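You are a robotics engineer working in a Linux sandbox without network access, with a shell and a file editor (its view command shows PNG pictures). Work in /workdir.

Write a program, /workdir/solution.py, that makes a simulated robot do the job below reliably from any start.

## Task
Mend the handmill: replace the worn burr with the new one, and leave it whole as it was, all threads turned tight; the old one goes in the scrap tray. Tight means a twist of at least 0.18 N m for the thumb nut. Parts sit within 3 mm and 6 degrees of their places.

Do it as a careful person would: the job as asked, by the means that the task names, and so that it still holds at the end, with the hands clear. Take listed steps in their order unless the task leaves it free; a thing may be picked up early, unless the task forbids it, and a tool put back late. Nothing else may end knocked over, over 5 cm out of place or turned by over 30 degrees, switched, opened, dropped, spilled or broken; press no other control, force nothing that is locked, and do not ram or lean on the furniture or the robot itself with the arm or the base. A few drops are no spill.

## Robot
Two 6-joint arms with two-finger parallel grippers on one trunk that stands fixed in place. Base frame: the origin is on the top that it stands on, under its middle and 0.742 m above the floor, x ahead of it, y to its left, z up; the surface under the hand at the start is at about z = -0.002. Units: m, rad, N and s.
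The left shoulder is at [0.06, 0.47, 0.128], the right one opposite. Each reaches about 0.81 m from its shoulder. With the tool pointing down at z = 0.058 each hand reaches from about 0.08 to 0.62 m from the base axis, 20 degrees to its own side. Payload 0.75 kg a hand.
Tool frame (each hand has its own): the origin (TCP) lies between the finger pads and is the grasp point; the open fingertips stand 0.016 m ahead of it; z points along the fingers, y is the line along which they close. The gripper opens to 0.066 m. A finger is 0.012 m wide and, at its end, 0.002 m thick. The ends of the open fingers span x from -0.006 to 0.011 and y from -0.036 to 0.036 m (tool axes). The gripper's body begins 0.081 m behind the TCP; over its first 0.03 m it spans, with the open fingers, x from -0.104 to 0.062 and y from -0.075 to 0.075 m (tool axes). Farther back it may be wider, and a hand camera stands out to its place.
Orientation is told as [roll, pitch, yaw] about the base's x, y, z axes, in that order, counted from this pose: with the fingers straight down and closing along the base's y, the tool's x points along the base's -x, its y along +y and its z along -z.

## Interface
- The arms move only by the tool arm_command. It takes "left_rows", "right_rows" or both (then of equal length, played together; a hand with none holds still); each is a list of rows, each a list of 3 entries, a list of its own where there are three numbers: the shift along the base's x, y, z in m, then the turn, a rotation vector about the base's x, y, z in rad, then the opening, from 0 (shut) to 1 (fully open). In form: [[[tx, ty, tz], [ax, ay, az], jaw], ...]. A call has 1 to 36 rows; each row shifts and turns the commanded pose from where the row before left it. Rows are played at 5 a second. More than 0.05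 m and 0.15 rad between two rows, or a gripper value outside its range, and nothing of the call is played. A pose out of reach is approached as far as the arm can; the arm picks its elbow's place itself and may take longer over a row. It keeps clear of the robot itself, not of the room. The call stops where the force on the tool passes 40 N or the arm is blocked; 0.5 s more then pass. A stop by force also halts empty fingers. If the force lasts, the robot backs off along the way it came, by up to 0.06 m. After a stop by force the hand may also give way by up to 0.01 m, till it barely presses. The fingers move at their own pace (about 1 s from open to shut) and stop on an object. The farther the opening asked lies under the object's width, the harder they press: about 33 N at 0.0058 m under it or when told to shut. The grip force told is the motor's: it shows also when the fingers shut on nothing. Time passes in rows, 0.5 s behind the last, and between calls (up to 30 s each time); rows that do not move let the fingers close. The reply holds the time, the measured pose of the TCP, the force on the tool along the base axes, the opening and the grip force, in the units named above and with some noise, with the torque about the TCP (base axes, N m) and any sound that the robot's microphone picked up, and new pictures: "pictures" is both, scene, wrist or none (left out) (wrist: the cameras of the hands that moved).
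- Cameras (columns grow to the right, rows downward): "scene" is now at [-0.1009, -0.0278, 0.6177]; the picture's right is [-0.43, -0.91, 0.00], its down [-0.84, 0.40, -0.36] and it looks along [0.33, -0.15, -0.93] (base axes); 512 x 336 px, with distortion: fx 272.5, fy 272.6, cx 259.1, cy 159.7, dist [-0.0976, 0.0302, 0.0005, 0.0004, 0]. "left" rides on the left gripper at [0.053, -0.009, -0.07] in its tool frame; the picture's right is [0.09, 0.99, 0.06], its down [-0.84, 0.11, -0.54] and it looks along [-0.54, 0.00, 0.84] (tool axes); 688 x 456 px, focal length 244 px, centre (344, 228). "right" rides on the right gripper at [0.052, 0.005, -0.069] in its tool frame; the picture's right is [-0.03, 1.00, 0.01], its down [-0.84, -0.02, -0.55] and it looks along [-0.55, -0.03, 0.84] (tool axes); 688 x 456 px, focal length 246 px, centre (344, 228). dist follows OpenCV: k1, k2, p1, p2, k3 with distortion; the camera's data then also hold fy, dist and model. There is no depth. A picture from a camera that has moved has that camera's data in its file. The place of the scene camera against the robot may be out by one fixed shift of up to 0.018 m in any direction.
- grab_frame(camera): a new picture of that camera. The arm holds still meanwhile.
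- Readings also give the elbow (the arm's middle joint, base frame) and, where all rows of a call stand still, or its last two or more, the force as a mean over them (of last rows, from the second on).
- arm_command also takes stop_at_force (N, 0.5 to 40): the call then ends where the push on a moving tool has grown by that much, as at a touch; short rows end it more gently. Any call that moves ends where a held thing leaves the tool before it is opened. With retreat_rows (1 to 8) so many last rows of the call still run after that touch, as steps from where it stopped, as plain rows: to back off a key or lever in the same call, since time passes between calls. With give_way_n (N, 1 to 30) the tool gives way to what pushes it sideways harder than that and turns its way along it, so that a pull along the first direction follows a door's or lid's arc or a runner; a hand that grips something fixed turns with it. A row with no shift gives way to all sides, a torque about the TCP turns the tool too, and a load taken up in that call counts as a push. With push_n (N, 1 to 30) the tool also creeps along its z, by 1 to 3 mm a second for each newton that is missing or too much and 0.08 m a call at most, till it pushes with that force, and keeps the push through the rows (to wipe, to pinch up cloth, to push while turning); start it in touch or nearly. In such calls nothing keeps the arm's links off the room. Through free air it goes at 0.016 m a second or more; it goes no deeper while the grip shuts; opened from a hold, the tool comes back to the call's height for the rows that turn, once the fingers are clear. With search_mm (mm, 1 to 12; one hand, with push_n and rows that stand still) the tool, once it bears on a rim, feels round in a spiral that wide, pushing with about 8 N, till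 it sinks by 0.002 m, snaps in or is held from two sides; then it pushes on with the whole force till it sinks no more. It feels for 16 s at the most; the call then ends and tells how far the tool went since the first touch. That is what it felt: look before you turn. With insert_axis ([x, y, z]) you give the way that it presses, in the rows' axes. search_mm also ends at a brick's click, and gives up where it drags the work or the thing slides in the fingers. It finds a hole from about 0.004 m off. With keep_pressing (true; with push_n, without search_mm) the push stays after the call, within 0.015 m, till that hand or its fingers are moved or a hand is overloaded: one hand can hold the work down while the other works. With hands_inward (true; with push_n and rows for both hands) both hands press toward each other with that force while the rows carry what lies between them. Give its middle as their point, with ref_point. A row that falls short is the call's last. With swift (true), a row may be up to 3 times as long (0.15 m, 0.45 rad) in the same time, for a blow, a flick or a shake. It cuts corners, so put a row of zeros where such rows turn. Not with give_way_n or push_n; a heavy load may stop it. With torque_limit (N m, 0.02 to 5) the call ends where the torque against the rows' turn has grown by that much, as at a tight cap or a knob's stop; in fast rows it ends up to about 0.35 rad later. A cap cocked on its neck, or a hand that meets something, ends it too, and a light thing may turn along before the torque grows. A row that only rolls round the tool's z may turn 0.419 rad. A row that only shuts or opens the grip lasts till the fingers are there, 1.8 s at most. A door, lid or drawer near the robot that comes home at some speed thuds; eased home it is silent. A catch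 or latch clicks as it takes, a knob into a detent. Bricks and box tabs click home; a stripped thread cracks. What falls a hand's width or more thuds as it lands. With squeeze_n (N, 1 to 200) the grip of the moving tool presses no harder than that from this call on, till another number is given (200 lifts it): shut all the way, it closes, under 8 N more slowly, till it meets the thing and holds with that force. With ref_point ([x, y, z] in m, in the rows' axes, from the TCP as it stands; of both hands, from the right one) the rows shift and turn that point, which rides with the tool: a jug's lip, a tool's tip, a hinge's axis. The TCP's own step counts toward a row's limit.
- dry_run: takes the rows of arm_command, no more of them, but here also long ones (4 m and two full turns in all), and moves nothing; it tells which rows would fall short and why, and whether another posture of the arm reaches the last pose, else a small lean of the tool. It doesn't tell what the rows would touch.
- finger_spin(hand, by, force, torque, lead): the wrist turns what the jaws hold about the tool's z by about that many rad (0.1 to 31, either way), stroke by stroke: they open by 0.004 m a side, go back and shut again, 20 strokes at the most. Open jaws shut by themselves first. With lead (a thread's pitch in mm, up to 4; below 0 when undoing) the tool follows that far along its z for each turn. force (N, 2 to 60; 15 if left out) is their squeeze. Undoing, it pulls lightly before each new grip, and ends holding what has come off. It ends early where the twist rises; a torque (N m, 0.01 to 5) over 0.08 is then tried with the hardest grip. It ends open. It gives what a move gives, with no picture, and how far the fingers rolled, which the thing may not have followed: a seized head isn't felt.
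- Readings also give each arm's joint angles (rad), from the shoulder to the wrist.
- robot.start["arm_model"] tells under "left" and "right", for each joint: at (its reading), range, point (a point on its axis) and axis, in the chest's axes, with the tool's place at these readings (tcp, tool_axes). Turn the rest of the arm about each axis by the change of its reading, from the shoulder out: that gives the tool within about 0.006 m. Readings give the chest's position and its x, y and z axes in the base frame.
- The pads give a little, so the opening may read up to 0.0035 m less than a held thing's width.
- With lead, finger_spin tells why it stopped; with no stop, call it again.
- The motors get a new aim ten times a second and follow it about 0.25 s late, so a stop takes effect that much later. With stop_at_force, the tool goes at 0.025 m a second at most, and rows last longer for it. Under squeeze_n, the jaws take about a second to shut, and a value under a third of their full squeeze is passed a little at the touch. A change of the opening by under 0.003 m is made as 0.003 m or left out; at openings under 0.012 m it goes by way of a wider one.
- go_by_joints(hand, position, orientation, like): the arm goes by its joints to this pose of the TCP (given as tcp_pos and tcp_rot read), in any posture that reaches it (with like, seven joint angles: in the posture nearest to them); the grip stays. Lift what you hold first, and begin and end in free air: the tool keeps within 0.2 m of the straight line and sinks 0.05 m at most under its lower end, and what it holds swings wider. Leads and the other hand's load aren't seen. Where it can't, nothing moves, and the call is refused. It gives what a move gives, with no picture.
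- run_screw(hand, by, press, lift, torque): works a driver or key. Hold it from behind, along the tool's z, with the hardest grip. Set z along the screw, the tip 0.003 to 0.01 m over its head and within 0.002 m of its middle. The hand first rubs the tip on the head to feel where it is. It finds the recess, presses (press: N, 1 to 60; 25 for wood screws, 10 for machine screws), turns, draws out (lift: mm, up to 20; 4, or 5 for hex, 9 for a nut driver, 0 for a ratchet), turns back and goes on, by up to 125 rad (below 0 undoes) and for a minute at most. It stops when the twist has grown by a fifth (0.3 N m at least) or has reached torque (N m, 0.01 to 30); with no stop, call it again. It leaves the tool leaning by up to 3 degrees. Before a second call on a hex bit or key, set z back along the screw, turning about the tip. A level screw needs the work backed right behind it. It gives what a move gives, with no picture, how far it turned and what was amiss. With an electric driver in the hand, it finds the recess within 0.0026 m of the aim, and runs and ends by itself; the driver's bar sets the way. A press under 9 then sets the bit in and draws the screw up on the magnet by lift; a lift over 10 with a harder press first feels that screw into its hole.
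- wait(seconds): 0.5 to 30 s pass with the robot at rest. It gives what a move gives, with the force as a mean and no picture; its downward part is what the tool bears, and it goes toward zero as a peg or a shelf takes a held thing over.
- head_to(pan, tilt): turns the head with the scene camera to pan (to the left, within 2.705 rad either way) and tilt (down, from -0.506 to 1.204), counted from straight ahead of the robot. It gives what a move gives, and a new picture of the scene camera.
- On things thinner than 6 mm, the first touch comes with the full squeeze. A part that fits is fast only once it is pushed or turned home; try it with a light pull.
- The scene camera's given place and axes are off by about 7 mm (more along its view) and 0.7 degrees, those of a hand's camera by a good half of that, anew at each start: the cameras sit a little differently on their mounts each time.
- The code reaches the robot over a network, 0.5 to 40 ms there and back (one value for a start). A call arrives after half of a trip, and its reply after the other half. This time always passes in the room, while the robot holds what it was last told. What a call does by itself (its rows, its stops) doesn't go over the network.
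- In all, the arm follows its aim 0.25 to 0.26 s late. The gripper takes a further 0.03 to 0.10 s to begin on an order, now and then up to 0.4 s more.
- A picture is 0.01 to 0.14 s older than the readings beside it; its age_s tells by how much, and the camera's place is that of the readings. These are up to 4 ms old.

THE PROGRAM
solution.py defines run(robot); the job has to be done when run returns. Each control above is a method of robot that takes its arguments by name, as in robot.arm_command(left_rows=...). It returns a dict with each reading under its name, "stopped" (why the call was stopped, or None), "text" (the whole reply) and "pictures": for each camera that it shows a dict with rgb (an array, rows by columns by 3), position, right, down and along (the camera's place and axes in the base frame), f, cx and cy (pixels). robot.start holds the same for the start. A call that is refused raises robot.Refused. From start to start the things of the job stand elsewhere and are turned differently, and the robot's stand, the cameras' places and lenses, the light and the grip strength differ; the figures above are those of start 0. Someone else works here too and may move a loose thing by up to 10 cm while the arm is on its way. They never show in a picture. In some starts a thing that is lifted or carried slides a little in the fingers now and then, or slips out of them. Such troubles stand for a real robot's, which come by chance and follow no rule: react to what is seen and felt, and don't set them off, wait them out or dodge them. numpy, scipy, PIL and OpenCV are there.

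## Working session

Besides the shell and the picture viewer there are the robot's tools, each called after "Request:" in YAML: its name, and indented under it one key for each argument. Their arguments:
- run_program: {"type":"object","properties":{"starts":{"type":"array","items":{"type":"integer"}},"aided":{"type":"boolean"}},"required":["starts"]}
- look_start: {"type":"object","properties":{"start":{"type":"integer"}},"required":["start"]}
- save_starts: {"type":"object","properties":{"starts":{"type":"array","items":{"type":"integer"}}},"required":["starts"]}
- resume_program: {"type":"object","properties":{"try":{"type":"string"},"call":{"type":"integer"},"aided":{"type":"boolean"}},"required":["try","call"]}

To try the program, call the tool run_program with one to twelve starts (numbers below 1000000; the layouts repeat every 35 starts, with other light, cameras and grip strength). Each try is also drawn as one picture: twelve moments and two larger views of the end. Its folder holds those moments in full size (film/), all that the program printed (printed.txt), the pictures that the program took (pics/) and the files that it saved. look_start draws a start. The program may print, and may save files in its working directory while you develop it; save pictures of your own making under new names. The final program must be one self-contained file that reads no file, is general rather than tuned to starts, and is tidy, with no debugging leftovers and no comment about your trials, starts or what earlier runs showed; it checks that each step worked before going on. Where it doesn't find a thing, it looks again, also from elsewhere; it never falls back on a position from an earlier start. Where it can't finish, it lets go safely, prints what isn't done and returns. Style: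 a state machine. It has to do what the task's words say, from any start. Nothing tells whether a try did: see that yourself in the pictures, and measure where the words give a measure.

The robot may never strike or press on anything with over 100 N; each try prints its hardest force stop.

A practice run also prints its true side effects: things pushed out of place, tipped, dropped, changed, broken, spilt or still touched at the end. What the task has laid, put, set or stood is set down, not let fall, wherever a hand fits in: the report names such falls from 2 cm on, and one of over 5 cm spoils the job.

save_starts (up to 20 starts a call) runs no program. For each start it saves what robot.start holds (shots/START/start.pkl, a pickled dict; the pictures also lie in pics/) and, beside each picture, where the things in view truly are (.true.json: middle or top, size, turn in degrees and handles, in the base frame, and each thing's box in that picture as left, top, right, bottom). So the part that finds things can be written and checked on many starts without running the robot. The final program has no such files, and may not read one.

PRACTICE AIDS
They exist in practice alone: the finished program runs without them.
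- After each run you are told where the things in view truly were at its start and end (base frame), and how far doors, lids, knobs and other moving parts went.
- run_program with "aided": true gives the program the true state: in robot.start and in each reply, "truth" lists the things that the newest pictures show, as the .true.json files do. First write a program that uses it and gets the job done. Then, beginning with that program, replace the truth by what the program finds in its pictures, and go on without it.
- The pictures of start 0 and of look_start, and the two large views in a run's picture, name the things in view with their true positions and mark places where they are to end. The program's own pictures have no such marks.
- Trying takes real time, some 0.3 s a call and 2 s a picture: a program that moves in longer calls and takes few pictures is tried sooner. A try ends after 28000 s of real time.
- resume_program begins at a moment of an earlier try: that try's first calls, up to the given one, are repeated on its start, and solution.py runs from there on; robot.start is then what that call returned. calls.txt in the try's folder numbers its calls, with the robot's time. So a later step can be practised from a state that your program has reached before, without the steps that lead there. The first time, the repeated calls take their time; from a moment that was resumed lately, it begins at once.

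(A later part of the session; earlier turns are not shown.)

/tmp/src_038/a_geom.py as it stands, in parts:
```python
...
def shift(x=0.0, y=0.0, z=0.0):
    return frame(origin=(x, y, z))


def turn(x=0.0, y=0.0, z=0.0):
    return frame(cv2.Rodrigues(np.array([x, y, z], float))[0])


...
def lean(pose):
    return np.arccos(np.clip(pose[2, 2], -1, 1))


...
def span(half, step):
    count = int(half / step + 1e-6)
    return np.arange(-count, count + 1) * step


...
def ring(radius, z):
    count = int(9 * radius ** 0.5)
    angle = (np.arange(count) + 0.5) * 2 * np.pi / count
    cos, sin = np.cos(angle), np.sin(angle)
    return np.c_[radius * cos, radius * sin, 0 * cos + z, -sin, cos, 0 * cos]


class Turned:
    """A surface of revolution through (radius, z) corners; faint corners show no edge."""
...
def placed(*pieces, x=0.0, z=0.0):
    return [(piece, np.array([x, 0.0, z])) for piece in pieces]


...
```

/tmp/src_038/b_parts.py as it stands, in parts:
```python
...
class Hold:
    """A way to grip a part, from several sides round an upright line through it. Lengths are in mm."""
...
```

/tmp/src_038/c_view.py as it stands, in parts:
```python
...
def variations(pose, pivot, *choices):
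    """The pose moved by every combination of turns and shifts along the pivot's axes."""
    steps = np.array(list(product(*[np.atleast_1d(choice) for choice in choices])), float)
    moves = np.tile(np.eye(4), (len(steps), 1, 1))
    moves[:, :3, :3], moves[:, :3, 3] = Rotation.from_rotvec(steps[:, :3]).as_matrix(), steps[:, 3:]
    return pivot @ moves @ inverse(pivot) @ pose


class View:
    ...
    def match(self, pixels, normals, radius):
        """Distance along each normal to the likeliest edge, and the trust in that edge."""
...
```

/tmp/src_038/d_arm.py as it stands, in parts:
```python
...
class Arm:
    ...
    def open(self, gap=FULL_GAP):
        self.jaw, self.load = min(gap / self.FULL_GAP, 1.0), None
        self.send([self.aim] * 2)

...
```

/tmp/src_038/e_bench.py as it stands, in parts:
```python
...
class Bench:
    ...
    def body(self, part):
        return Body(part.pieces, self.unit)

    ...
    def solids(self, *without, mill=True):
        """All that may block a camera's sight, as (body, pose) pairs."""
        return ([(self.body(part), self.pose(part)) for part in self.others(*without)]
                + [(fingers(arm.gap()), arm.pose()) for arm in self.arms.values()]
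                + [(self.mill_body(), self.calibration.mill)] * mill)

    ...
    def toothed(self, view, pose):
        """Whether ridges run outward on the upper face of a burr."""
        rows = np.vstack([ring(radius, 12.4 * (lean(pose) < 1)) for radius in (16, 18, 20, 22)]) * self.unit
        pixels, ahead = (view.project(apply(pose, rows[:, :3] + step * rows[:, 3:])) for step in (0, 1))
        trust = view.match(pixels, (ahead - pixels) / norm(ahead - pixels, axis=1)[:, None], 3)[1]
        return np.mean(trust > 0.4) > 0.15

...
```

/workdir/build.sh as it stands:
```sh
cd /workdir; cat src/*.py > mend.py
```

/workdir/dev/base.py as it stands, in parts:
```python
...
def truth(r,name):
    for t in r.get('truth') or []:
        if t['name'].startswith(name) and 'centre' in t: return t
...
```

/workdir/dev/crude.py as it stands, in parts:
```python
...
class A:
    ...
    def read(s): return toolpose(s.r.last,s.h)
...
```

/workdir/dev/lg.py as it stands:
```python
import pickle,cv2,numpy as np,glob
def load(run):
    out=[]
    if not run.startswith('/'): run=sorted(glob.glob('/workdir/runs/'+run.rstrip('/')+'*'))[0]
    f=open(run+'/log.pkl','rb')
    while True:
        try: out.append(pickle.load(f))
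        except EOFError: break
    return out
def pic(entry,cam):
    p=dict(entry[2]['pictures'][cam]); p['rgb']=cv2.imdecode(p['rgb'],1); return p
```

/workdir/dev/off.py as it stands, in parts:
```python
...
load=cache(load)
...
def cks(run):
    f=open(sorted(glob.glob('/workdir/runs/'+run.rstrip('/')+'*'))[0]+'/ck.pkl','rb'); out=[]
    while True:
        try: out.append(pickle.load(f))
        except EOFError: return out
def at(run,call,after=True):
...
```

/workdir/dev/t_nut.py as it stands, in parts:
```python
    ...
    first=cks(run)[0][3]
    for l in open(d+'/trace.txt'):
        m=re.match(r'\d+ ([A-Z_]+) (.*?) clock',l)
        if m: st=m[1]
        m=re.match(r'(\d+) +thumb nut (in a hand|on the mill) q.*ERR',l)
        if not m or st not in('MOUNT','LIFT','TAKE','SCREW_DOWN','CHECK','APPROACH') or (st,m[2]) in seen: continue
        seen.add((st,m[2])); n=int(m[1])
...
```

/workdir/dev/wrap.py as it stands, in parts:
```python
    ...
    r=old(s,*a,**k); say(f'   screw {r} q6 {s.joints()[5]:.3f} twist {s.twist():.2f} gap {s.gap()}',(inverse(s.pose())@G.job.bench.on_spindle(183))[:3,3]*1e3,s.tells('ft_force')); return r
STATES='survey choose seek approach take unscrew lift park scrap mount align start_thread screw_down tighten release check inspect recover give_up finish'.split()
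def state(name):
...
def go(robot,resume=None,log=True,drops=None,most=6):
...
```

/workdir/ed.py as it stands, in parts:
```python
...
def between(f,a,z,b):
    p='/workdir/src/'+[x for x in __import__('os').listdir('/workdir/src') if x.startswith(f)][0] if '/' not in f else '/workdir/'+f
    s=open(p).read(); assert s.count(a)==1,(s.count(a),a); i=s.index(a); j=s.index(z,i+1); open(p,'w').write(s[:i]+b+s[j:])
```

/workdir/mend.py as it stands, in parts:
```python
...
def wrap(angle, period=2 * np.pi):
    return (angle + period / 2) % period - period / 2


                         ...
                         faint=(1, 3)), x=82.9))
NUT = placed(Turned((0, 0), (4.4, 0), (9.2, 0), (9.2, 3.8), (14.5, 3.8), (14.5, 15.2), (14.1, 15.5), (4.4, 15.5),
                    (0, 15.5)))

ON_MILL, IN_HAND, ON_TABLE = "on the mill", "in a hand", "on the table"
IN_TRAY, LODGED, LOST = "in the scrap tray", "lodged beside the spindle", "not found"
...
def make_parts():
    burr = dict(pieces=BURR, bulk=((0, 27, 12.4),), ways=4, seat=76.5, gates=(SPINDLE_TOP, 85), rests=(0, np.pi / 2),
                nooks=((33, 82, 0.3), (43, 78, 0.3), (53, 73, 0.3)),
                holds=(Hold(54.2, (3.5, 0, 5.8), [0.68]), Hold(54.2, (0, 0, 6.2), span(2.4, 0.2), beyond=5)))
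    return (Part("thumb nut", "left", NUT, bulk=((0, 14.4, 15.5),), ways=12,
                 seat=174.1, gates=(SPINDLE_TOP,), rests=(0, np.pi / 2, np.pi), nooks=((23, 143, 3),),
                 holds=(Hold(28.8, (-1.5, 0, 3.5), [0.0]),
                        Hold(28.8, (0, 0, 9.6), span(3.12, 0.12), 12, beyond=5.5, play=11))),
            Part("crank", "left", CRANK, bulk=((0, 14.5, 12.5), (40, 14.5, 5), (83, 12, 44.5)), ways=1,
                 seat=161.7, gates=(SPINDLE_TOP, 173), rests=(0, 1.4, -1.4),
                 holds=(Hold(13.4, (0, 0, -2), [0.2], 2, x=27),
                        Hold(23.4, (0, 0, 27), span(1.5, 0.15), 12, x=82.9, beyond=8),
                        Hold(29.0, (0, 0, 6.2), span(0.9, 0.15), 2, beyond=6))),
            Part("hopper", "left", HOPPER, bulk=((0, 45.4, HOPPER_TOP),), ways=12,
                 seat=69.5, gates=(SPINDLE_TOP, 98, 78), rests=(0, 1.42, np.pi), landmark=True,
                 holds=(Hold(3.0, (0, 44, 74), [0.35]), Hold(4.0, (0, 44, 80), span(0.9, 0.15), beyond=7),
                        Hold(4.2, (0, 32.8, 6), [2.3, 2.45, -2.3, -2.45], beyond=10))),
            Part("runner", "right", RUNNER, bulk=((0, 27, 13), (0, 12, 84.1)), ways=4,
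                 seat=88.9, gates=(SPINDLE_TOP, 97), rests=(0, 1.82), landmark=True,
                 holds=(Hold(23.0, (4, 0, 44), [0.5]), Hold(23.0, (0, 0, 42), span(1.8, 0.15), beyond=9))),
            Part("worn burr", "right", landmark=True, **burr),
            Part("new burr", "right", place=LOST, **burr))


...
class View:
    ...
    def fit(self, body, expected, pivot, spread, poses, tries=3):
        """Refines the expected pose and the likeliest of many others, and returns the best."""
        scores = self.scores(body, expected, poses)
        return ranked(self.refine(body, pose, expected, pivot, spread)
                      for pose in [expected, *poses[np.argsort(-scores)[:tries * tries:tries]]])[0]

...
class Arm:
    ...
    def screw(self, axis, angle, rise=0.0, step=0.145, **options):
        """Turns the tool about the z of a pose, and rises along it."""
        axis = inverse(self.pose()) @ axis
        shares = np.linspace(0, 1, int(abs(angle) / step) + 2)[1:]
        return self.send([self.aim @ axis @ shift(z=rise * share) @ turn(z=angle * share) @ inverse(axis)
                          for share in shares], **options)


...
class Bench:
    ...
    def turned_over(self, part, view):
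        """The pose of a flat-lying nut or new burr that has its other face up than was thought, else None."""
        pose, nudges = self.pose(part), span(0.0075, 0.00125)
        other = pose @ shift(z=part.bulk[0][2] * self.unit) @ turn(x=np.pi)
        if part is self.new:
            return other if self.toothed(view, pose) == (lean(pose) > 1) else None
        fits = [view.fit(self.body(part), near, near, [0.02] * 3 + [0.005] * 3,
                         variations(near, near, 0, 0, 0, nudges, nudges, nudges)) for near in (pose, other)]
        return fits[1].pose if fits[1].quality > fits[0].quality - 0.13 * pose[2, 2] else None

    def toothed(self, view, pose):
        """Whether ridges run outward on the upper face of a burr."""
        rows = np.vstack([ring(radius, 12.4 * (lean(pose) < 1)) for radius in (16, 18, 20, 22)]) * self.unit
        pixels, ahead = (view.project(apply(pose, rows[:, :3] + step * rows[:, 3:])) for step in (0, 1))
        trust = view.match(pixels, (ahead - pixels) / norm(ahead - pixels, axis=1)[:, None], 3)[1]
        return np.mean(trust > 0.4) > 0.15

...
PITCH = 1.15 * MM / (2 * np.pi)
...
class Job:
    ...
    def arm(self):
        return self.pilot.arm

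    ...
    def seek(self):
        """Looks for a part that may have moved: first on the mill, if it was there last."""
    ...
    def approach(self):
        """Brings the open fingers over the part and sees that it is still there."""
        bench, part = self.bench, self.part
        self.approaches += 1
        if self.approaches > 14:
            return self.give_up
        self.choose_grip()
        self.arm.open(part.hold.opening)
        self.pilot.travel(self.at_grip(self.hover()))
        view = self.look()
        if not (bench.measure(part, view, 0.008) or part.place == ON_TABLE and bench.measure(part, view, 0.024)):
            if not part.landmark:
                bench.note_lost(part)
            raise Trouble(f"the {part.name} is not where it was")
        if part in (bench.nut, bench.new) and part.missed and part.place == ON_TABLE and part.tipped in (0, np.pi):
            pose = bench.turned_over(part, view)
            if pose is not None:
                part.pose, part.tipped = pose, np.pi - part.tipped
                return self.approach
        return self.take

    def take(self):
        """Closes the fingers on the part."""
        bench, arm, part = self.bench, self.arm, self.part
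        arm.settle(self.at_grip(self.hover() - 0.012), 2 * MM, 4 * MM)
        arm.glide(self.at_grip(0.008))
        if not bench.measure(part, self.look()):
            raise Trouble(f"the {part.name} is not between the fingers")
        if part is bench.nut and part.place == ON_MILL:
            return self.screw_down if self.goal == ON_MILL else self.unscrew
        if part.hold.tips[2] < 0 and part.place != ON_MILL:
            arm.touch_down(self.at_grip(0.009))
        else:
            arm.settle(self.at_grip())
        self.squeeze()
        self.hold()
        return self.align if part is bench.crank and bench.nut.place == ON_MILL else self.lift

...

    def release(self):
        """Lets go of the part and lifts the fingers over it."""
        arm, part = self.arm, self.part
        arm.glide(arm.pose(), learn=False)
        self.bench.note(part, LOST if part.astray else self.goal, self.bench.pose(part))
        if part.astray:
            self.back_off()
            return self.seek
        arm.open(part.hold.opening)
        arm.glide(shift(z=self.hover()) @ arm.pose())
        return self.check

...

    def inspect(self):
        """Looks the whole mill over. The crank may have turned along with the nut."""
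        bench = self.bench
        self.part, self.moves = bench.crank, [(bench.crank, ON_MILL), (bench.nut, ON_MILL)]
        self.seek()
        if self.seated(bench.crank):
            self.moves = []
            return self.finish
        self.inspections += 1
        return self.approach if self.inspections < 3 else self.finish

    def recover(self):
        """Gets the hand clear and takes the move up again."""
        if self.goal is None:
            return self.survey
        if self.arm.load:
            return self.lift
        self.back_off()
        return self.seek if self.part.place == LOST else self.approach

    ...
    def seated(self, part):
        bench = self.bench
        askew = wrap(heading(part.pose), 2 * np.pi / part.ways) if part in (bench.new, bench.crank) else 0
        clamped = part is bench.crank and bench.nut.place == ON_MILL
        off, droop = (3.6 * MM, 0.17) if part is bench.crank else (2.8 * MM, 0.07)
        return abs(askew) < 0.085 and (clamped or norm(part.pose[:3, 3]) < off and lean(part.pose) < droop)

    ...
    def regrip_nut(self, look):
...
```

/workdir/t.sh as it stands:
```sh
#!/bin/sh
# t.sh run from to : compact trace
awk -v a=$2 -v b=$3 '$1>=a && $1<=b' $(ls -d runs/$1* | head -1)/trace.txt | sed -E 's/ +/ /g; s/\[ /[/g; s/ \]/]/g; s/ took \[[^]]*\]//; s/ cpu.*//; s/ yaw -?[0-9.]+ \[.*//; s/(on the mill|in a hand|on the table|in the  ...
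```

```bash
cd /workdir && export OMP_NUM_THREADS=1 OPENBLAS_NUM_THREADS=1; cat > dev/t_flip.py <<'E'
from off import *
import re,copy
def nut(h,b,bz,r,cz,cr,top): return placed(Turned((0,0),(h,0),(b,0),(b,bz),(r,bz),(r,cz),(cr,top),(h,top),(0,top)))
C={'old':nut(4.1,10,5.3,14.5,14.3,13.7,15.5),'new':nut(4.4,9.2,3.8,14.5,15.2,14.1,15.5),
   'hyb':nut(4.1,9.2,3.8,14.5,14.3,13.7,15.5),'hy3':nut(4.1,9.5,5.3,14.5,14.3,13.7,15.5)}
for d in sorted(glob.glob('/workdir/runs/03[12478]*')):
    run=d.split('/')[-1]+'/'; st=None; k=0
    for l in open(d+'/trace.txt'):
        m=re.match(r'\d+ ([A-Z_]+) (.*?) clock',l)
        if m: st=m[1]
        m=re.match(r'(\d+) +thumb nut (on the table) q0.[5-9].*ERR',l)
        if not m or st not in('APPROACH','TAKE') or k>2: continue
        k+=1; n=int(m[1])
        job,b,view=at(run,n); t=truth(load(run)[n][2],'thumb'); part=b.nut; view.blockers=b.solids(part); o=[]
        pose,nudges=b.pose(part),span(.0075,.00125); other=pose@shift(z=15.5*b.unit)@turn(x=np.pi)
        if lean(pose)>2: pose,other=other,pose
        for name,c in C.items():
            part.pieces=c
            f=[view.fit(b.body(part),near,near,[.02]*3+[.005]*3,variations(near,near,0,0,0,nudges,nudges,nudges)).quality for near in(pose,other)]
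            o.append(f'{name} {f[0]:.2f} {f[1]-f[0]:+.2f}')
        print(run.ljust(14),n,st[:4],round(t['tilt']),round(np.degrees(lean(b.pose(part)))),*o,sep='\t')
    load.cache_clear(); cks.cache_clear()
E
cd dev && time python3 t_flip.py
```

```text
031_start14/  	110	APPR	0	0	old 0.66 -0.22	new 0.75 -0.27	hyb 0.64 -0.17	hy3 0.66 -0.25
031_start14/  	114	TAKE	0	1	old 0.60 -0.23	new 0.56 -0.14	hyb 0.65 -0.25	hy3 0.60 -0.27
031_start14/  	436	APPR	0	0	old 0.73 -0.36	new 0.71 -0.27	hyb 0.71 -0.29	hy3 0.73 -0.35
031_start20/  	407	APPR	0	0	old 0.72 -0.35	new 0.82 -0.34	hyb 0.70 -0.22	hy3 0.72 -0.36
031_start20/  	410	TAKE	0	0	old 0.85 -0.40	new 0.75 -0.30	hyb 0.82 -0.42	hy3 0.85 -0.43
031_start25/  	430	APPR	0	0	old 0.72 -0.38	new 0.67 -0.28	hyb 0.69 -0.31	hy3 0.72 -0.36
031_start25/  	433	TAKE	0	0	old 0.71 -0.35	new 0.57 -0.17	hyb 0.68 -0.32	hy3 0.71 -0.35
031_start26/  	385	APPR	0	0	old 0.69 -0.30	new 0.74 -0.30	hyb 0.70 -0.26	hy3 0.69 -0.30
031_start26/  	388	TAKE	0	0	old 0.69 -0.29	new 0.70 -0.31	hyb 0.67 -0.28	hy3 0.69 -0.29
031_start8/   	429	APPR	0	0	old 0.71 -0.34	new 0.87 -0.39	hyb 0.73 -0.34	hy3 0.71 -0.35
031_start8/   	433	TAKE	0	0	old 0.71 -0.35	new 0.74 -0.35	hyb 0.70 -0.34	hy3 0.71 -0.38
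032_start30/  	140	APPR	180	173	old 0.67 -0.12	new 0.69 -0.14	hyb 0.61 -0.05	hy3 0.67 -0.09
032_start30/  	143	TAKE	180	172	old 0.55 -0.03	new 0.66 -0.20	hyb 0.55 -0.13	hy3 0.55 -0.04
032_start31/  	180	APPR	90	91	old 0.62 -0.19	new 0.66 -0.23	hyb 0.67 -0.16	hy3 0.66 -0.21
032_start31/  	184	TAKE	90	91	old 0.65 -0.23	new 0.65 -0.24	hyb 0.74 -0.31	hy3 0.70 -0.29
032_start31/  	212	APPR	0	0	old 0.65 -0.26	new 0.76 -0.31	hyb 0.66 -0.26	hy3 0.65 -0.28
032_start33/  	563	APPR	0	0	old 0.75 -0.38	new 0.80 -0.32	hyb 0.78 -0.34	hy3 0.75 -0.37
032_start33/  	567	TAKE	0	1	old 0.76 -0.41	new 0.78 -0.37	hyb 0.74 -0.35	hy3 0.76 -0.39
032_start34/  	590	APPR	0	0	old 0.62 -0.27	new 0.69 -0.28	hyb 0.61 -0.21	hy3 0.62 -0.25
032_start34/  	593	TAKE	0	1	old 0.71 -0.41	new 0.58 -0.21	hyb 0.71 -0.35	hy3 0.71 -0.39
032_start34/  	620	APPR	0	0	old 0.75 -0.38	new 0.76 -0.39	hyb 0.75 -0.35	hy3 0.75 -0.39
034_start3/   	112	APPR	0	0	old 0.72 -0.37	new 0.72 -0.26	hyb 0.71 -0.35	hy3 0.72 -0.35
034_start3/   	115	TAKE	0	1	old 0.70 -0.36	new 0.68 -0.37	hyb 0.68 -0.36	hy3 0.70 -0.38
034_start3/   	132	APPR	0	0	old 0.72 -0.30	new 0.73 -0.29	hyb 0.67 -0.24	hy3 0.72 -0.33
034_start31/  	744	APPR	0	1	old 0.77 -0.37	new 0.82 -0.34	hyb 0.77 -0.32	hy3 0.77 -0.35
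034_start31/  	747	TAKE	0	0	old 0.71 -0.37	new 0.68 -0.25	hyb 0.72 -0.37	hy3 0.71 -0.38
034_start32/  	614	APPR	0	0	old 0.66 -0.33	new 0.59 -0.23	hyb 0.64 -0.23	hy3 0.66 -0.34
034_start32/  	617	TAKE	0	1	old 0.79 -0.43	new 0.78 -0.34	hyb 0.75 -0.33	hy3 0.79 -0.42
034_start34/  	467	APPR	0	0	old 0.67 -0.33	new 0.74 -0.35	hyb 0.69 -0.31	hy3 0.67 -0.32
034_start34/  	470	TAKE	0	0	old 0.73 -0.44	new 0.58 -0.21	hyb 0.68 -0.33	hy3 0.73 -0.44
034_start34/  	531	APPR	180	177	old 0.55 -0.09	new 0.66 -0.04	hyb 0.60 +0.07	hy3 0.55 -0.00
037_start30/  	111	APPR	0	0	old 0.68 -0.33	new 0.85 -0.45	hyb 0.69 -0.31	hy3 0.68 -0.33
037_start30/  	114	TAKE	0	0	old 0.67 -0.31	new 0.79 -0.45	hyb 0.66 -0.32	hy3 0.67 -0.33
037_start30/  	491	APPR	0	1	old 0.69 -0.25	new 0.63 -0.19	hyb 0.66 -0.20	hy3 0.69 -0.27
038_start36/  	509	APPR	0	0	old 0.82 -0.42	new 0.82 -0.41	hyb 0.79 -0.36	hy3 0.82 -0.43
038_start36/  	512	TAKE	0	1	old 0.77 -0.41	new 0.72 -0.35	hyb 0.75 -0.35	hy3 0.77 -0.47
038_start36/  	539	APPR	180	0	old 0.63 -0.18	new 0.77 -0.27	hyb 0.63 -0.08	hy3 0.63 -0.05
038_start40/  	127	APPR	0	1	old 0.72 -0.37	new 0.78 -0.35	hyb 0.68 -0.34	hy3 0.72 -0.38
038_start40/  	130	TAKE	0	0	old 0.71 -0.37	new 0.62 -0.27	hyb 0.72 -0.41	hy3 0.71 -0.36
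038_start44/  	633	APPR	0	0	old 0.69 -0.30	new 0.89 -0.44	hyb 0.73 -0.33	hy3 0.69 -0.29
038_start44/  	636	TAKE	0	1	old 0.69 -0.34	new 0.77 -0.40	hyb 0.70 -0.31	hy3 0.69 -0.33
038_start45/  	118	APPR	0	0	old 0.76 -0.25	new 0.74 -0.24	hyb 0.75 -0.26	hy3 0.76 -0.23
038_start45/  	121	TAKE	0	0	old 0.76 -0.45	new 0.68 -0.31	hyb 0.74 -0.39	hy3 0.76 -0.49
038_start45/  	535	APPR	0	0	old 0.70 -0.33	new 0.84 -0.39	hyb 0.72 -0.29	hy3 0.70 -0.31
038_start46/  	138	APPR	180	179	old 0.56 -0.08	new 0.58 +0.00	hyb 0.60 -0.03	hy3 0.56 -0.04
038_start46/  	143	APPR	180	5	old 0.62 -0.06	new 0.78 -0.20	hyb 0.63 -0.07	hy3 0.62 -0.05
038_start46/  	148	APPR	180	180	old 0.58 -0.02	new 0.59 +0.05	hyb 0.57 +0.01	hy3 0.58 -0.07
038_start62/  	113	APPR	180	5	old 0.60 -0.07	new 0.79 -0.24	hyb 0.58 -0.05	hy3 0.60 -0.09
038_start62/  	118	APPR	180	179	old 0.55 +0.01	new 0.67 +0.07	hyb 0.63 +0.00	hy3 0.55 +0.07
038_start62/  	123	APPR	180	5	old 0.61 -0.08	new 0.78 -0.22	hyb 0.62 -0.08	hy3 0.61 -0.06
038_start64/  	120	APPR	0	0	old 0.68 -0.31	new 0.76 -0.35	hyb 0.67 -0.28	hy3 0.68 -0.29
038_start64/  	123	TAKE	0	0	old 0.82 -0.37	new 0.66 -0.19	hyb 0.80 -0.34	hy3 0.82 -0.37
038_start64/  	505	APPR	0	0	old 0.72 -0.31	new 0.71 -0.29	hyb 0.71 -0.28	hy3 0.72 -0.33
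real	1m6.323s
user	1m3.819s
sys	0m1.794s
```

```bash
cd /workdir && python3 - <<'E'
import sys; sys.path.insert(0,'/workdir'); from ed import *
sub('b',"""NUT = placed(Turned((0, 0), (4.4, 0), (9.2, 0), (9.2, 3.8), (14.5, 3.8), (14.5, 15.2), (14.1, 15.5), (4.4, 15.5),""",
"""NUT = placed(Turned((0, 0), (4.1, 0), (9.5, 0), (9.5, 5.3), (14.5, 5.3), (14.5, 14.3), (13.7, 15.5), (4.1, 15.5),""")
sub('b',"Hold(28.8, (-1.5, 0, 3.5), [0.0])","Hold(28.8, (-1.5, 0, 4.5), [0.0])")
sub('e','''        """The pose of a flat-lying nut or new burr that has its other face up than was thought, else None."""''','''        """The pose of a nut or new burr that was thought upright but lies on its head, else None."""''')
sub('e',"return other if self.toothed(view, pose) == (lean(pose) > 1) else None","return None if self.toothed(view, pose) else other")
sub('e',"fits[0].quality - 0.13 * pose[2, 2] else None","fits[0].quality - 0.16 else None")
sub('e',"ring(radius, 12.4 * (lean(pose) < 1))","ring(radius, 12.4)")
sub('f',"and part.place == ON_TABLE and part.tipped in (0, np.pi):","and part.place == ON_TABLE and not part.tipped:")
sub('f',"part.pose, part.tipped = pose, np.pi - part.tipped","part.pose, part.tipped = pose, np.pi")
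E
./t.sh 038_start45 0 900 | grep -n -i -E "drop|worn|Trouble|RECOVER|!" | cut -c1-220 | head -70; cat runs/038_start45/printed.txt; ls runs/038_start45
```

```text
74:109 DROP ('thumb nut', False) 0.41788805882197644
75:110 RECOVER thumb nut clock 278.0
196:243 APPROACH worn burr clock 503.6
198:248 worn burr q0.72 d [6.1 2.3 21.7 -0.3 0.3 -0.1] [-0.3 -0.2 -0.1] r[-0.1 0.4 1.2] ERR [-0.2 -0.8 0.4] yaw 0 tilt 0/0
199:248 TAKE worn burr clock 517.5
202:252 worn burr q0.68 d [3.8 -7.9 12.8 0.1 0.3 -0.1] [-0.6 -0.1 -0.2] r[0.4 0.5 2.] ERR [-0.2 -0.5 0.3] yaw 1 tilt 1/0
205:256 LIFT worn burr clock 526.6
209:260 worn burr q0.74 d [-0.5 3.6 -12.3 -0.1 1.1 -0.1] [7.7 0.3 18.3] r[169.1 36.9 -17.5] ERR [0.4 0.4 0.1] yaw 2 tilt 0/0
210:260 slide worn burr [8.8 -12.1 16.8 -2.3 0.2 0.4]
211:260 SCRAP worn burr clock 534.0
213:262 DROP ('worn burr', False) 0.3717635536553018
214:263 RECOVER worn burr clock 540.2
216:265 SEEK worn burr clock 542.8
218:267 cand worn burr [(0.58, array([300.3, -111. , -8.3]), 0)] ([0.303, -0.113, 0.002], 180)
219:267 cand worn burr [(0.4, array([295.1, -73.1, 20.9]), 86), (0.34, array([304.7, -78.2, 21.1]), 81)] ([0.303, -0.113, 0.002], 180)
220:267 cand worn burr [(0.45, array([290.9, -137.3, 22.7]), 93), (0.39, array([290.8, -136.8, 19.9]), 93)] ([0.303, -0.113, 0.002], 180)
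222:271 cand worn burr [(0.63, array([301. , -109.8, -7.6]), 0), (0.24, array([159. , 36.2, -6.4]), 0)] ([0.303, -0.113, 0.002], 180)
223:271 cand worn burr [(0.53, array([296.9, -120.8, 8.2]), 97), (0.47, array([291.4, -123.6, 13.]), 91)] ([0.303, -0.113, 0.002], 180)
224:271 cand worn burr [(0.53, array([296.9, -120.8, 8.2]), 97), (0.47, array([291.4, -123.6, 13.]), 91)] ([0.303, -0.113, 0.002], 180)
225:271 APPROACH worn burr clock 561.9
226:276 worn burr q0.50 d [-27.8 0.1 -11.3 -0.9 -1. 2.2] [300. -110.8 -5.4] r[-0.5 1.2 63.3] ERR [1. 0.6 -0.3] yaw 0 tilt 1/180
227:276 TAKE worn burr clock 577.9
229:281 worn burr q0.54 d [1.3 2.7 22.4 0.6 -0.9 0.1] [300.6 -111.7 -5.2] r[-0.3 1.3 64.6] ERR [1.5 -0.3 -0.2] yaw 2 tilt 1/180
232:283 LIFT worn burr clock 585.2
233:284 ! ['stopped in row 6 (right hand): the held thing left the tool; the commanded pose is now the measured one']
234:284 RECOVER worn burr clock 587.2
236:286 SEEK worn burr clock 590.7
238:290 cand worn burr [(0.65, array([316.1, -111.8, -8.3]), 0), (0.3, array([157.1, 39.1, -9.1]), 0)] ([0.318, -0.115, 0.002], 180)
239:290 cand worn burr [(0.34, array([304.8, -82. , 19.1]), 85), (0.32, array([305.5, -157.1, 20.]), 89)] ([0.318, -0.115, 0.002], 180)
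240:290 cand worn burr [(0.3, array([277.4, -75. , 16.6]), 95), (0.29, array([263.9, -97.4, 19.4]), 96)] ([0.318, -0.115, 0.002], 180)
241:290 APPROACH worn burr clock 600.5
242:294 worn burr q0.66 d [-16.8 -3.8 4.3 -0.3 -1.6 3.2] [315.8 -113.3 -5.1] r[-0.8 0.3 54.2] ERR [1.7 -0. -0.] yaw -4 tilt 1/180
243:294 TAKE worn burr clock 615.6
245:297 worn burr q0.54 d [-2.1 -0.5 20.1 -0. 0. 0.1] [315.8 -113.3 -5.] r[-0.9 0.3 55.4] ERR [1.6 0. 0.1] yaw -3 tilt 1/180
248:299 LIFT worn burr clock 621.1
251:303 worn burr q0.54 d [9.1 15.3 4.1 -0.1 0.1 0.1] [8.6 -0. 17.3] r[-141.6 9.3 78.1] ERR [1.7 -0.2 0.7] yaw -1 tilt 1/180
252:303 slide worn burr [3.1 7.2 -4.4 -1.4 0. -0.4]
253:303 SCRAP worn burr clock 625.6
256:309 worn burr q0.52 d [2.3 -11.4 -6. 0.7 -0.5 0.7] [8.8 -0.2 16.2] r[-141.1 8.7 78.1] ERR [1.5 0.1 1.3] yaw -2 tilt 2/178
257:309 slide worn burr [14.6 13.6 -5.5 -1.2 -0.1 -1.4]
265:316 RELEASE worn burr clock 651.0
267:319 CHECK worn burr clock 654.8
268:320 worn burr q0.60 d [0.5 14.6 -15.1 -0.2 0.4 -1.] [328.1 -94.2 -4.8] r[-1. 0.3 -121.1] ERR [1.1 1. 0.3] yaw -3 tilt 1/180
271:323 CHOOSE worn burr clock 661.4
285:339 DROP ('new burr', True) 0.09604164333020945
286:340 RECOVER new burr clock 687.4
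406:480 DROP ('crank', True) 0.18243771214590065
407:481 RECOVER crank clock 901.9
490:600 ! ['stopped in row 22 (left hand): the torque grew by the amount asked; the commanded pose is now the measured one']
(test drop) ('thumb nut', False)
Trouble: the thumb nut slipped out of the fingers.
(test drop) ('worn burr', False)
Trouble: the worn burr slipped out of the fingers.
Trouble: the worn burr slipped out of the fingers.
(test drop) ('new burr', True)
Trouble: the new burr slipped out of the fingers.
(test drop) ('crank', True)
Trouble: the crank slipped out of the fingers.
The thumb nut took a twist of 0.32 N m.
The handmill is mended.
calls.txt
ck.pkl
film
film.png
log.pkl
pics
printed.txt
solution.py
trace.txt
views.pkl
```

```bash
cd /workdir && sh build.sh && cat runs/038_start40/printed.txt; ./t.sh 038_start40 140 260 | cut -c1-330 | head -70
```

```text
(test drop) ('thumb nut', False)
Trouble: the thumb nut slipped out of the fingers.
(test drop) ('crank', False)
Trouble: the crank slipped out of the fingers.
Trouble: the crank is not where it was.
Trouble: the crank is not where it was.
Trouble: the right arm was held up: out of reach.
Trouble: the right arm was held up: out of reach.
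Trouble: the right arm was held up: out of reach.
Trouble: the right arm was held up: out of reach.
Trouble: the right arm was held up: out of reach.
Trouble: the right arm was held up: out of reach.
Not done: putting the crank on the table; it is on the table.
Not done: putting the hopper on the table; it is on the mill.
Not done: putting the runner on the table; it is on the mill.
Not done: putting the worn burr in the scrap tray; it is on the mill.
Not done: putting the new burr on the mill; it is on the table.
Not done: putting the runner on the mill; it is on the mill.
Not done: putting the hopper on the mill; it is on the mill.
Not done: putting the crank on the mill; it is on the table.
Not done: putting the thumb nut on the mill; it is on the table.
140 push [3.5 4.8 -7.9 -0.3 0.6 -0.7] F [0.6 -1.5 1.3] h 4.4
141 push [3.6 4.7 -7.7 -0.8 1. -0.8] F [0.7 -1. 0.7] h 1.7
142 push [3.6 4.7 -7.7 -0.9 1.1 0.6] F [-2.4 1.8 10.4] h 0.6
143 push [3.6 4.7 -7.6 -0.9 1.1 3.] F [-3.4 5.9 22.5] h 0.5
144 push [-0. 0. -0. -0.1 0.1 0.1] F [0.3 -0.5 2.5] h 0.6
144 RELEASE thumb nut clock 331.7
145 push [-0. -0. -1. 0. -0. 0.] F [0.1 -0.6 1.7] h 0.6
147 CHECK thumb nut clock 335.9
148 thumb nut q0.71 d [0.8 -5.8 -0.1 0.1 -0.5 -2.9] [199. 328.7 -7.] r[0.2 0.2 -60.5] ERR [2.3 -1. -2.9] yaw -3 tilt 0/0
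148 CHOOSE thumb nut clock 335.9
148 SEEK crank clock 335.9
151 mill l q0.83 raw [0. 2. -0.4 0.3 -0.2 -0.2] unit 0.981
151 APPROACH crank clock 341.5
154 mill l q0.78 raw [-0.9 0.4 2.6 0.2 -0.3 0.1] unit 0.981
154 crank q0.85 d [8.6 -16. -0.7 0. 0.8 0.7] [-0.8 0.1 1.4] r[0.6 6.7 -40.4] ERR [0.1 0.2 1.] yaw -0 tilt 7/7
154 TAKE crank clock 347.7
156 settle 2 [-2.4 1.2 5.5 0.7 -0.4 0.2]
158 mill l q0.82 raw [1.4 0.3 3.9 0.5 0.4 -0.3] unit 0.980
158 crank q0.81 d [-0.5 1.4 1.2 -0.1 0.1 0.1] [-0.9 -0. 1.5] r[0.6 6.6 -40.3] ERR [0. 0.3 1.] yaw -0 tilt 7/7
159 settle 1 [0.1 -2. -1.4 0.6 0.5 0.6]
160 shut 0.0122 33.5
160 LIFT crank clock 356.7
161 DROP ('crank', False) 0.03800035413073236
162 RECOVER crank clock 359.3
163 ! ['heard: thud, thud']
164 push [-0.2 -9.9 -7.3 0.6 1. 0.1] F [-1. 1.3 -3.5] h 188.7
164 SEEK crank clock 362.2
166 mill l q0.81 raw [3.4 3.5 0.7 0.9 -0.6 0.4] unit 0.980
168 mill l q0.78 raw [1.2 3.9 -2.4 0.5 -0.2 -0.3] unit 0.980
170 mill l q0.80 raw [2.4 1.4 -2. 0.3 -0.1 0.3] unit 0.980
172 face right -0.003 -0.125
174 cand crank [(0.34, array([-29.8, -139.4, 0.1]), 1), (0.34, array([-29.8, -139.4, 0.1]), 1)] ([0.007, -0.11, 0.008], 160)
174 cand crank [(0.46, array([-28.8, -140. , 16.8]), 84), (0.44, array([-40.2, -127.3, -9.9]), 74)] ([0.007, -0.11, 0.008], 160)
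174 cand crank [(0.46, array([-28.8, -140. , 16.8]), 84), (0.42, array([-18.8, -148.4, 13.3]), 85)] ([0.007, -0.11, 0.008], 160)
174 face right 0.042 -0.09
176 cand crank [(0.32, array([-24.6, -12.8, -4.2]), 0), (0.24, array([-20.3, -136.3, 0.4]), 0)] ([0.007, -0.11, 0.008], 160)
176 cand crank [(0.32, array([-30.9, -138.9, 3.5]), 71), (0.32, array([-23.3, -132.8, 12.3]), 81)] ([0.007, -0.11, 0.008], 160)
176 cand crank [(0.48, array([-87.1, -16.4, 9.7]), 85), (0.45, array([-43.4, -217. , 9.6]), 78)] ([0.007, -0.11, 0.008], 160)
176 face right 0.124 -0.284
179 cand crank [(0.27, array([-28.2, -137.4, -7.5]), 0), (0.25, array([39.1, -333.4, -6.2]), 0)] ([0.007, -0.11, 0.008], 160)
179 cand crank [(0.4, array([112.8, -329.4, 12.7]), 92), (0.37, array([112.3, -332.4, 13.7]), 92)] ([0.007, -0.11, 0.008], 160)
179 cand crank [(0.4, array([112.8, -329.4, 12.7]), 92), (0.39, array([112.4, -279.1, 14.9]), 83)] ([0.007, -0.11, 0.008], 160)
181 cand crank [(0.51, array([-25.4, -141.4, -9.9]), 0), (0.4, array([-25.9, -139.4, -5.1]), 0)] ([0.007, -0.11, 0.008], 160)
181 face right -0.025 -0.141
183 cand crank [(0.37, array([-30.6, -136.3, -5.1]), 0), (0.24, array([-11.9, 8.7, -5.5]), 0)] ([0.007, -0.11, 0.008], 160)
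183 cand crank [(0.53, array([-30.3, -139.1, 12.7]), 79), (0.52, array([-30.9, -137.8, 10.5]), 78)] ([0.007, -0.11, 0.008], 160)
183 cand crank [(0.53, array([-30.3, -139.1, 12.7]), 79), (0.53, array([-30.9, -137.8, 10.5]), 78)] ([0.007, -0.11, 0.008], 160)
183 face right -0.026 -0.139
185 cand crank [(0.38, array([-29.8, -137.2, -4.2]), 0), (0.27, array([42.2, -244.5, -6.]), 0)] ([0.007, -0.11, 0.008], 160)
185 cand crank [(0.54, array([-29.8, -139.3, 13.]), 79), (0.52, array([-29.8, -139.3, 13.2]), 79)] ([0.007, -0.11, 0.008], 160)
185 cand crank [(0.54, array([-29.8, -139.3, 13.]), 79), (0.51, array([-29.7, -139.3, 13.2]), 79)] ([0.007, -0.11, 0.008], 160)
186 face left 0.318 0.035
188 cand crank [] ([0.007, -0.11, 0.008], 160)
188 cand crank [] ([0.007, -0.11, 0.008], 160)
188 cand crank [] ([0.007, -0.11, 0.008], 160)
188 face left 0.243 0.155
193 cand crank [] ([0.007, -0.11, 0.008], 160)
193 cand crank [(0.24, array([247.2, 104. , 13.3]), 78), (0.2, array([220. , 193.7, 5.6]), 78)] ([0.007, -0.11, 0.008], 160)
193 cand crank [(0.23, array([236.8, 102.6, 11.9]), 83), (0.21, array([151.4, 108.8, 10.8]), 84)] ([0.007, -0.11, 0.008], 160)
193 face left 0.106 0.12
195 cand crank [(0.26, array([252.4, 94.3, -5.6]), 0), (0.25, array([-28.8, 30.8, -5.3]), 0)] ([0.007, -0.11, 0.008], 160)
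195 cand crank [(0.23, array([128.9, 65.6, 15.9]), 76)] ([0.007, -0.11, 0.008], 160)
195 cand crank [(0.26, array([225.4, 123.5, 15.6]), 71), (0.22, array([129.1, 63.9, 14.4]), 77)] ([0.007, -0.11, 0.008], 160)
195 face left 0.097 -0.021
200 cand crank [(0.24, array([-35.1, -138.2, -7.6]), 0)] ([0.007, -0.11, 0.008], 160)
200 cand crank [(0.25, array([159. , -38.2, 20.3]), 80), (0.25, array([159. , -38.3, 20.4]), 80)] ([0.007, -0.11, 0.008], 160)
200 cand crank [(0.56, array([142.5, 6.9, 7.1]), 80)] ([0.007, -0.11, 0.008], 160)
203 face right 0.227 -0.073
205 cand crank [] ([0.007, -0.11, 0.008], 160)
205 cand crank [(0.25, array([159.9, -23. , 9.6]), 76), (0.24, array([163.5, -23.5, 10.]), 76)] ([0.007, -0.11, 0.008], 160)
```

```bash
cd /workdir && python3 - <<'E'
import sys; sys.path.insert(0,'/workdir'); from ed import *
sub('b','''ON_MILL, IN_HAND, ON_TABLE = "on the mill", "in a hand", "on the table"''','''ON_MILL, SLACK, IN_HAND, ON_TABLE = "on the mill", "slack on its thread", "in a hand", "on the table"''')
sub('f',"""            return self.screw_down if self.goal == ON_MILL else self.unscrew
""","""            return {ON_MILL: self.screw_down, SLACK: self.slacken, ON_TABLE: self.unscrew}[self.goal]
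""")
sub('f','''    def release(self):
''','''    def slacken(self):
        """Backs the nut off by a quarter turn, which frees the crank."""
        self.regrip_nut(look=False)
        self.arm.screw(self.bench.calibration.mill, np.pi / 2, np.pi / 2 * PITCH)
        self.goal = ON_MILL
        return self.release

    def release(self):
''')
between('f','''    def inspect(self):''','''    def recover(self):''','''    def inspect(self):
        """Looks the whole mill over. If the crank has turned along with the nut, it is set right again."""
        nut, crank = self.bench.nut, self.bench.crank
        self.part, self.moves = crank, [(crank, ON_MILL), (nut, ON_MILL)]
        self.inspections += 1
        self.seek()
        if self.seated(crank) or self.inspections == 3:
            self.moves = [] if self.seated(crank) else self.moves[:1]
            return self.finish
        self.moves.insert(0, (nut, SLACK))
        return self.choose

''')
sub('dev/wrap.py',"tighten release","tighten slacken release")
E
sh build.sh; grep -n "def inspect" -A 16 mend.py
cat > solution.py <<'E'
import sys; sys.path.insert(0,'/workdir/dev')
import wrap
def run(robot): wrap.go(robot,resume=('038_start44',730,'inspect'))
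E
```

```text
1795:    def inspect(self):
1796-        """Looks the whole mill over. If the crank has turned along with the nut, it is set right again."""
1797-        nut, crank = self.bench.nut, self.bench.crank
1798-        self.part, self.moves = crank, [(crank, ON_MILL), (nut, ON_MILL)]
1799-        self.inspections += 1
1800-        self.seek()
1801-        if self.seated(crank) or self.inspections == 3:
1802-            self.moves = [] if self.seated(crank) else self.moves[:1]
1803-            return self.finish
1804-        self.moves.insert(0, (nut, SLACK))
1805-        return self.choose
1806-
1807-    def recover(self):
1808-        """Gets the hand clear and takes the move up again."""
1809-        if self.goal is None:
1810-            return self.survey
1811-        if self.arm.load:
```

Request:
resume_program:
  try: "038_start44"
  call: 730
  aided: true

```text
start 44: the program ran to its end; ended at 1507 s after 82 calls; force stops 0; side effects: none; picture: runs/039_start44/film.png
truly, at the start (base frame, m): new burr middle [0.041, -0.261, 0.003], turned 120.0 degrees; runner with its shaft middle [0.187, 0.062, 0.125], turned -87.0 degrees; brass hopper middle [0.187, 0.062, 0.106], turned -87.0 degrees; crank middle [0.189, 0.022, 0.176], turned -87.0 degrees; thumb nut middle [0.187, 0.062, 0.176], turned -128.0 degrees; scrap tray top [0.205, -0.163, 0.0], turned 175.0 degrees; scrap tray middle [0.205, -0.163, 0.007], turned 175.0 degrees; leaflet middle [0.482, 0.288, 0.121], turned -91.0 degrees; sealed herb jar middle [0.545, -0.15, 0.069], turned -97.0 degrees; sealed herb jar middle [0.547, -0.288, 0.069], turned -78.0 degrees; sealed herb jar middle [0.548, -0.447, 0.069], turned -18.0 degrees
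truly, at the end (base frame, m): runner with its shaft middle [0.187, 0.062, 0.125], turned 91.0 degrees; brass hopper middle [0.187, 0.062, 0.106], turned -177.0 degrees; crank middle [0.189, 0.023, 0.177], turned -87.0 degrees; thumb nut middle [0.187, 0.062, 0.175], turned 89.0 degrees; worn burr middle [0.205, -0.165, 0.007], turned 121.0 degrees; scrap tray top [0.204, -0.163, 0.0], turned 175.0 degrees; leaflet middle [0.482, 0.288, 0.121], turned -91.0 degrees; scrap tray middle [0.204, -0.163, 0.007], turned 175.0 degrees; sealed herb jar middle [0.548, -0.447, 0.069], turned -18.0 degrees; sealed herb jar middle [0.547, -0.288, 0.069], turned -78.0 degrees
The thumb nut took a twist of 0.33 N m.
The handmill is mended.
```

```bash
cd /workdir && export OMP_NUM_THREADS=1; cat > /tmp/q6.py <<'E'
import sys,re,os; sys.path.insert(0,'/workdir/dev')
from lg import *; from base import truth
for d in sorted(glob.glob('/workdir/runs/'+sys.argv[1]+'*')):
    if 'mended' not in open(d+'/printed.txt').read(): continue
    L=load(d); y0=truth(L[0][2],'brass')['yaw']; o=[]
    for n in ('brass','runner','crank','new','thumb'):
        t=next(t for l in L[::-1] if (t:=truth(l[2],n)))
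        o.append(f"{n} {(t['yaw']-y0+180)%360-180:5.0f}")
    print(os.path.basename(d).ljust(12),*o,sep=' | ')
E
python3 /tmp/q6.py 03[01]
```

```text
030_start12  | brass  -109 | runner     1 | crank    -1 | new     0 | thumb     7
030_start13  | brass    -5 | runner     1 | crank     0 | new   -90 | thumb   -58
030_start17  | brass    -1 | runner     6 | crank     3 | new   -90 | thumb    95
030_start18  | brass    -3 | runner     1 | crank    -1 | new   -89 | thumb   -11
030_start19  | brass    -2 | runner     1 | crank     0 | new   -91 | thumb   -42
030_start21  | brass    -1 | runner     2 | crank     0 | new     0 | thumb    97
030_start22  | brass    -1 | runner    -1 | crank    -2 | new    87 | thumb  -156
030_start23  | brass    -1 | runner     0 | crank    -2 | new   -90 | thumb  -108
030_start24  | brass    -1 | runner     1 | crank     0 | new  -180 | thumb  -154
030_start28  | brass    -1 | runner     0 | crank    -1 | new    91 | thumb   162
031_start14  | brass    -2 | runner     1 | crank     0 | new  -180 | thumb   -28
031_start20  | brass    -1 | runner    -1 | crank    -2 | new    90 | thumb   -96
031_start25  | brass   -11 | runner     1 | crank     0 | new    91 | thumb   -48
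031_start26  | brass     0 | runner    -2 | crank    -3 | new  -180 | thumb   139
031_start8   | brass    -1 | runner     1 | crank     0 | new     0 | thumb   143
```

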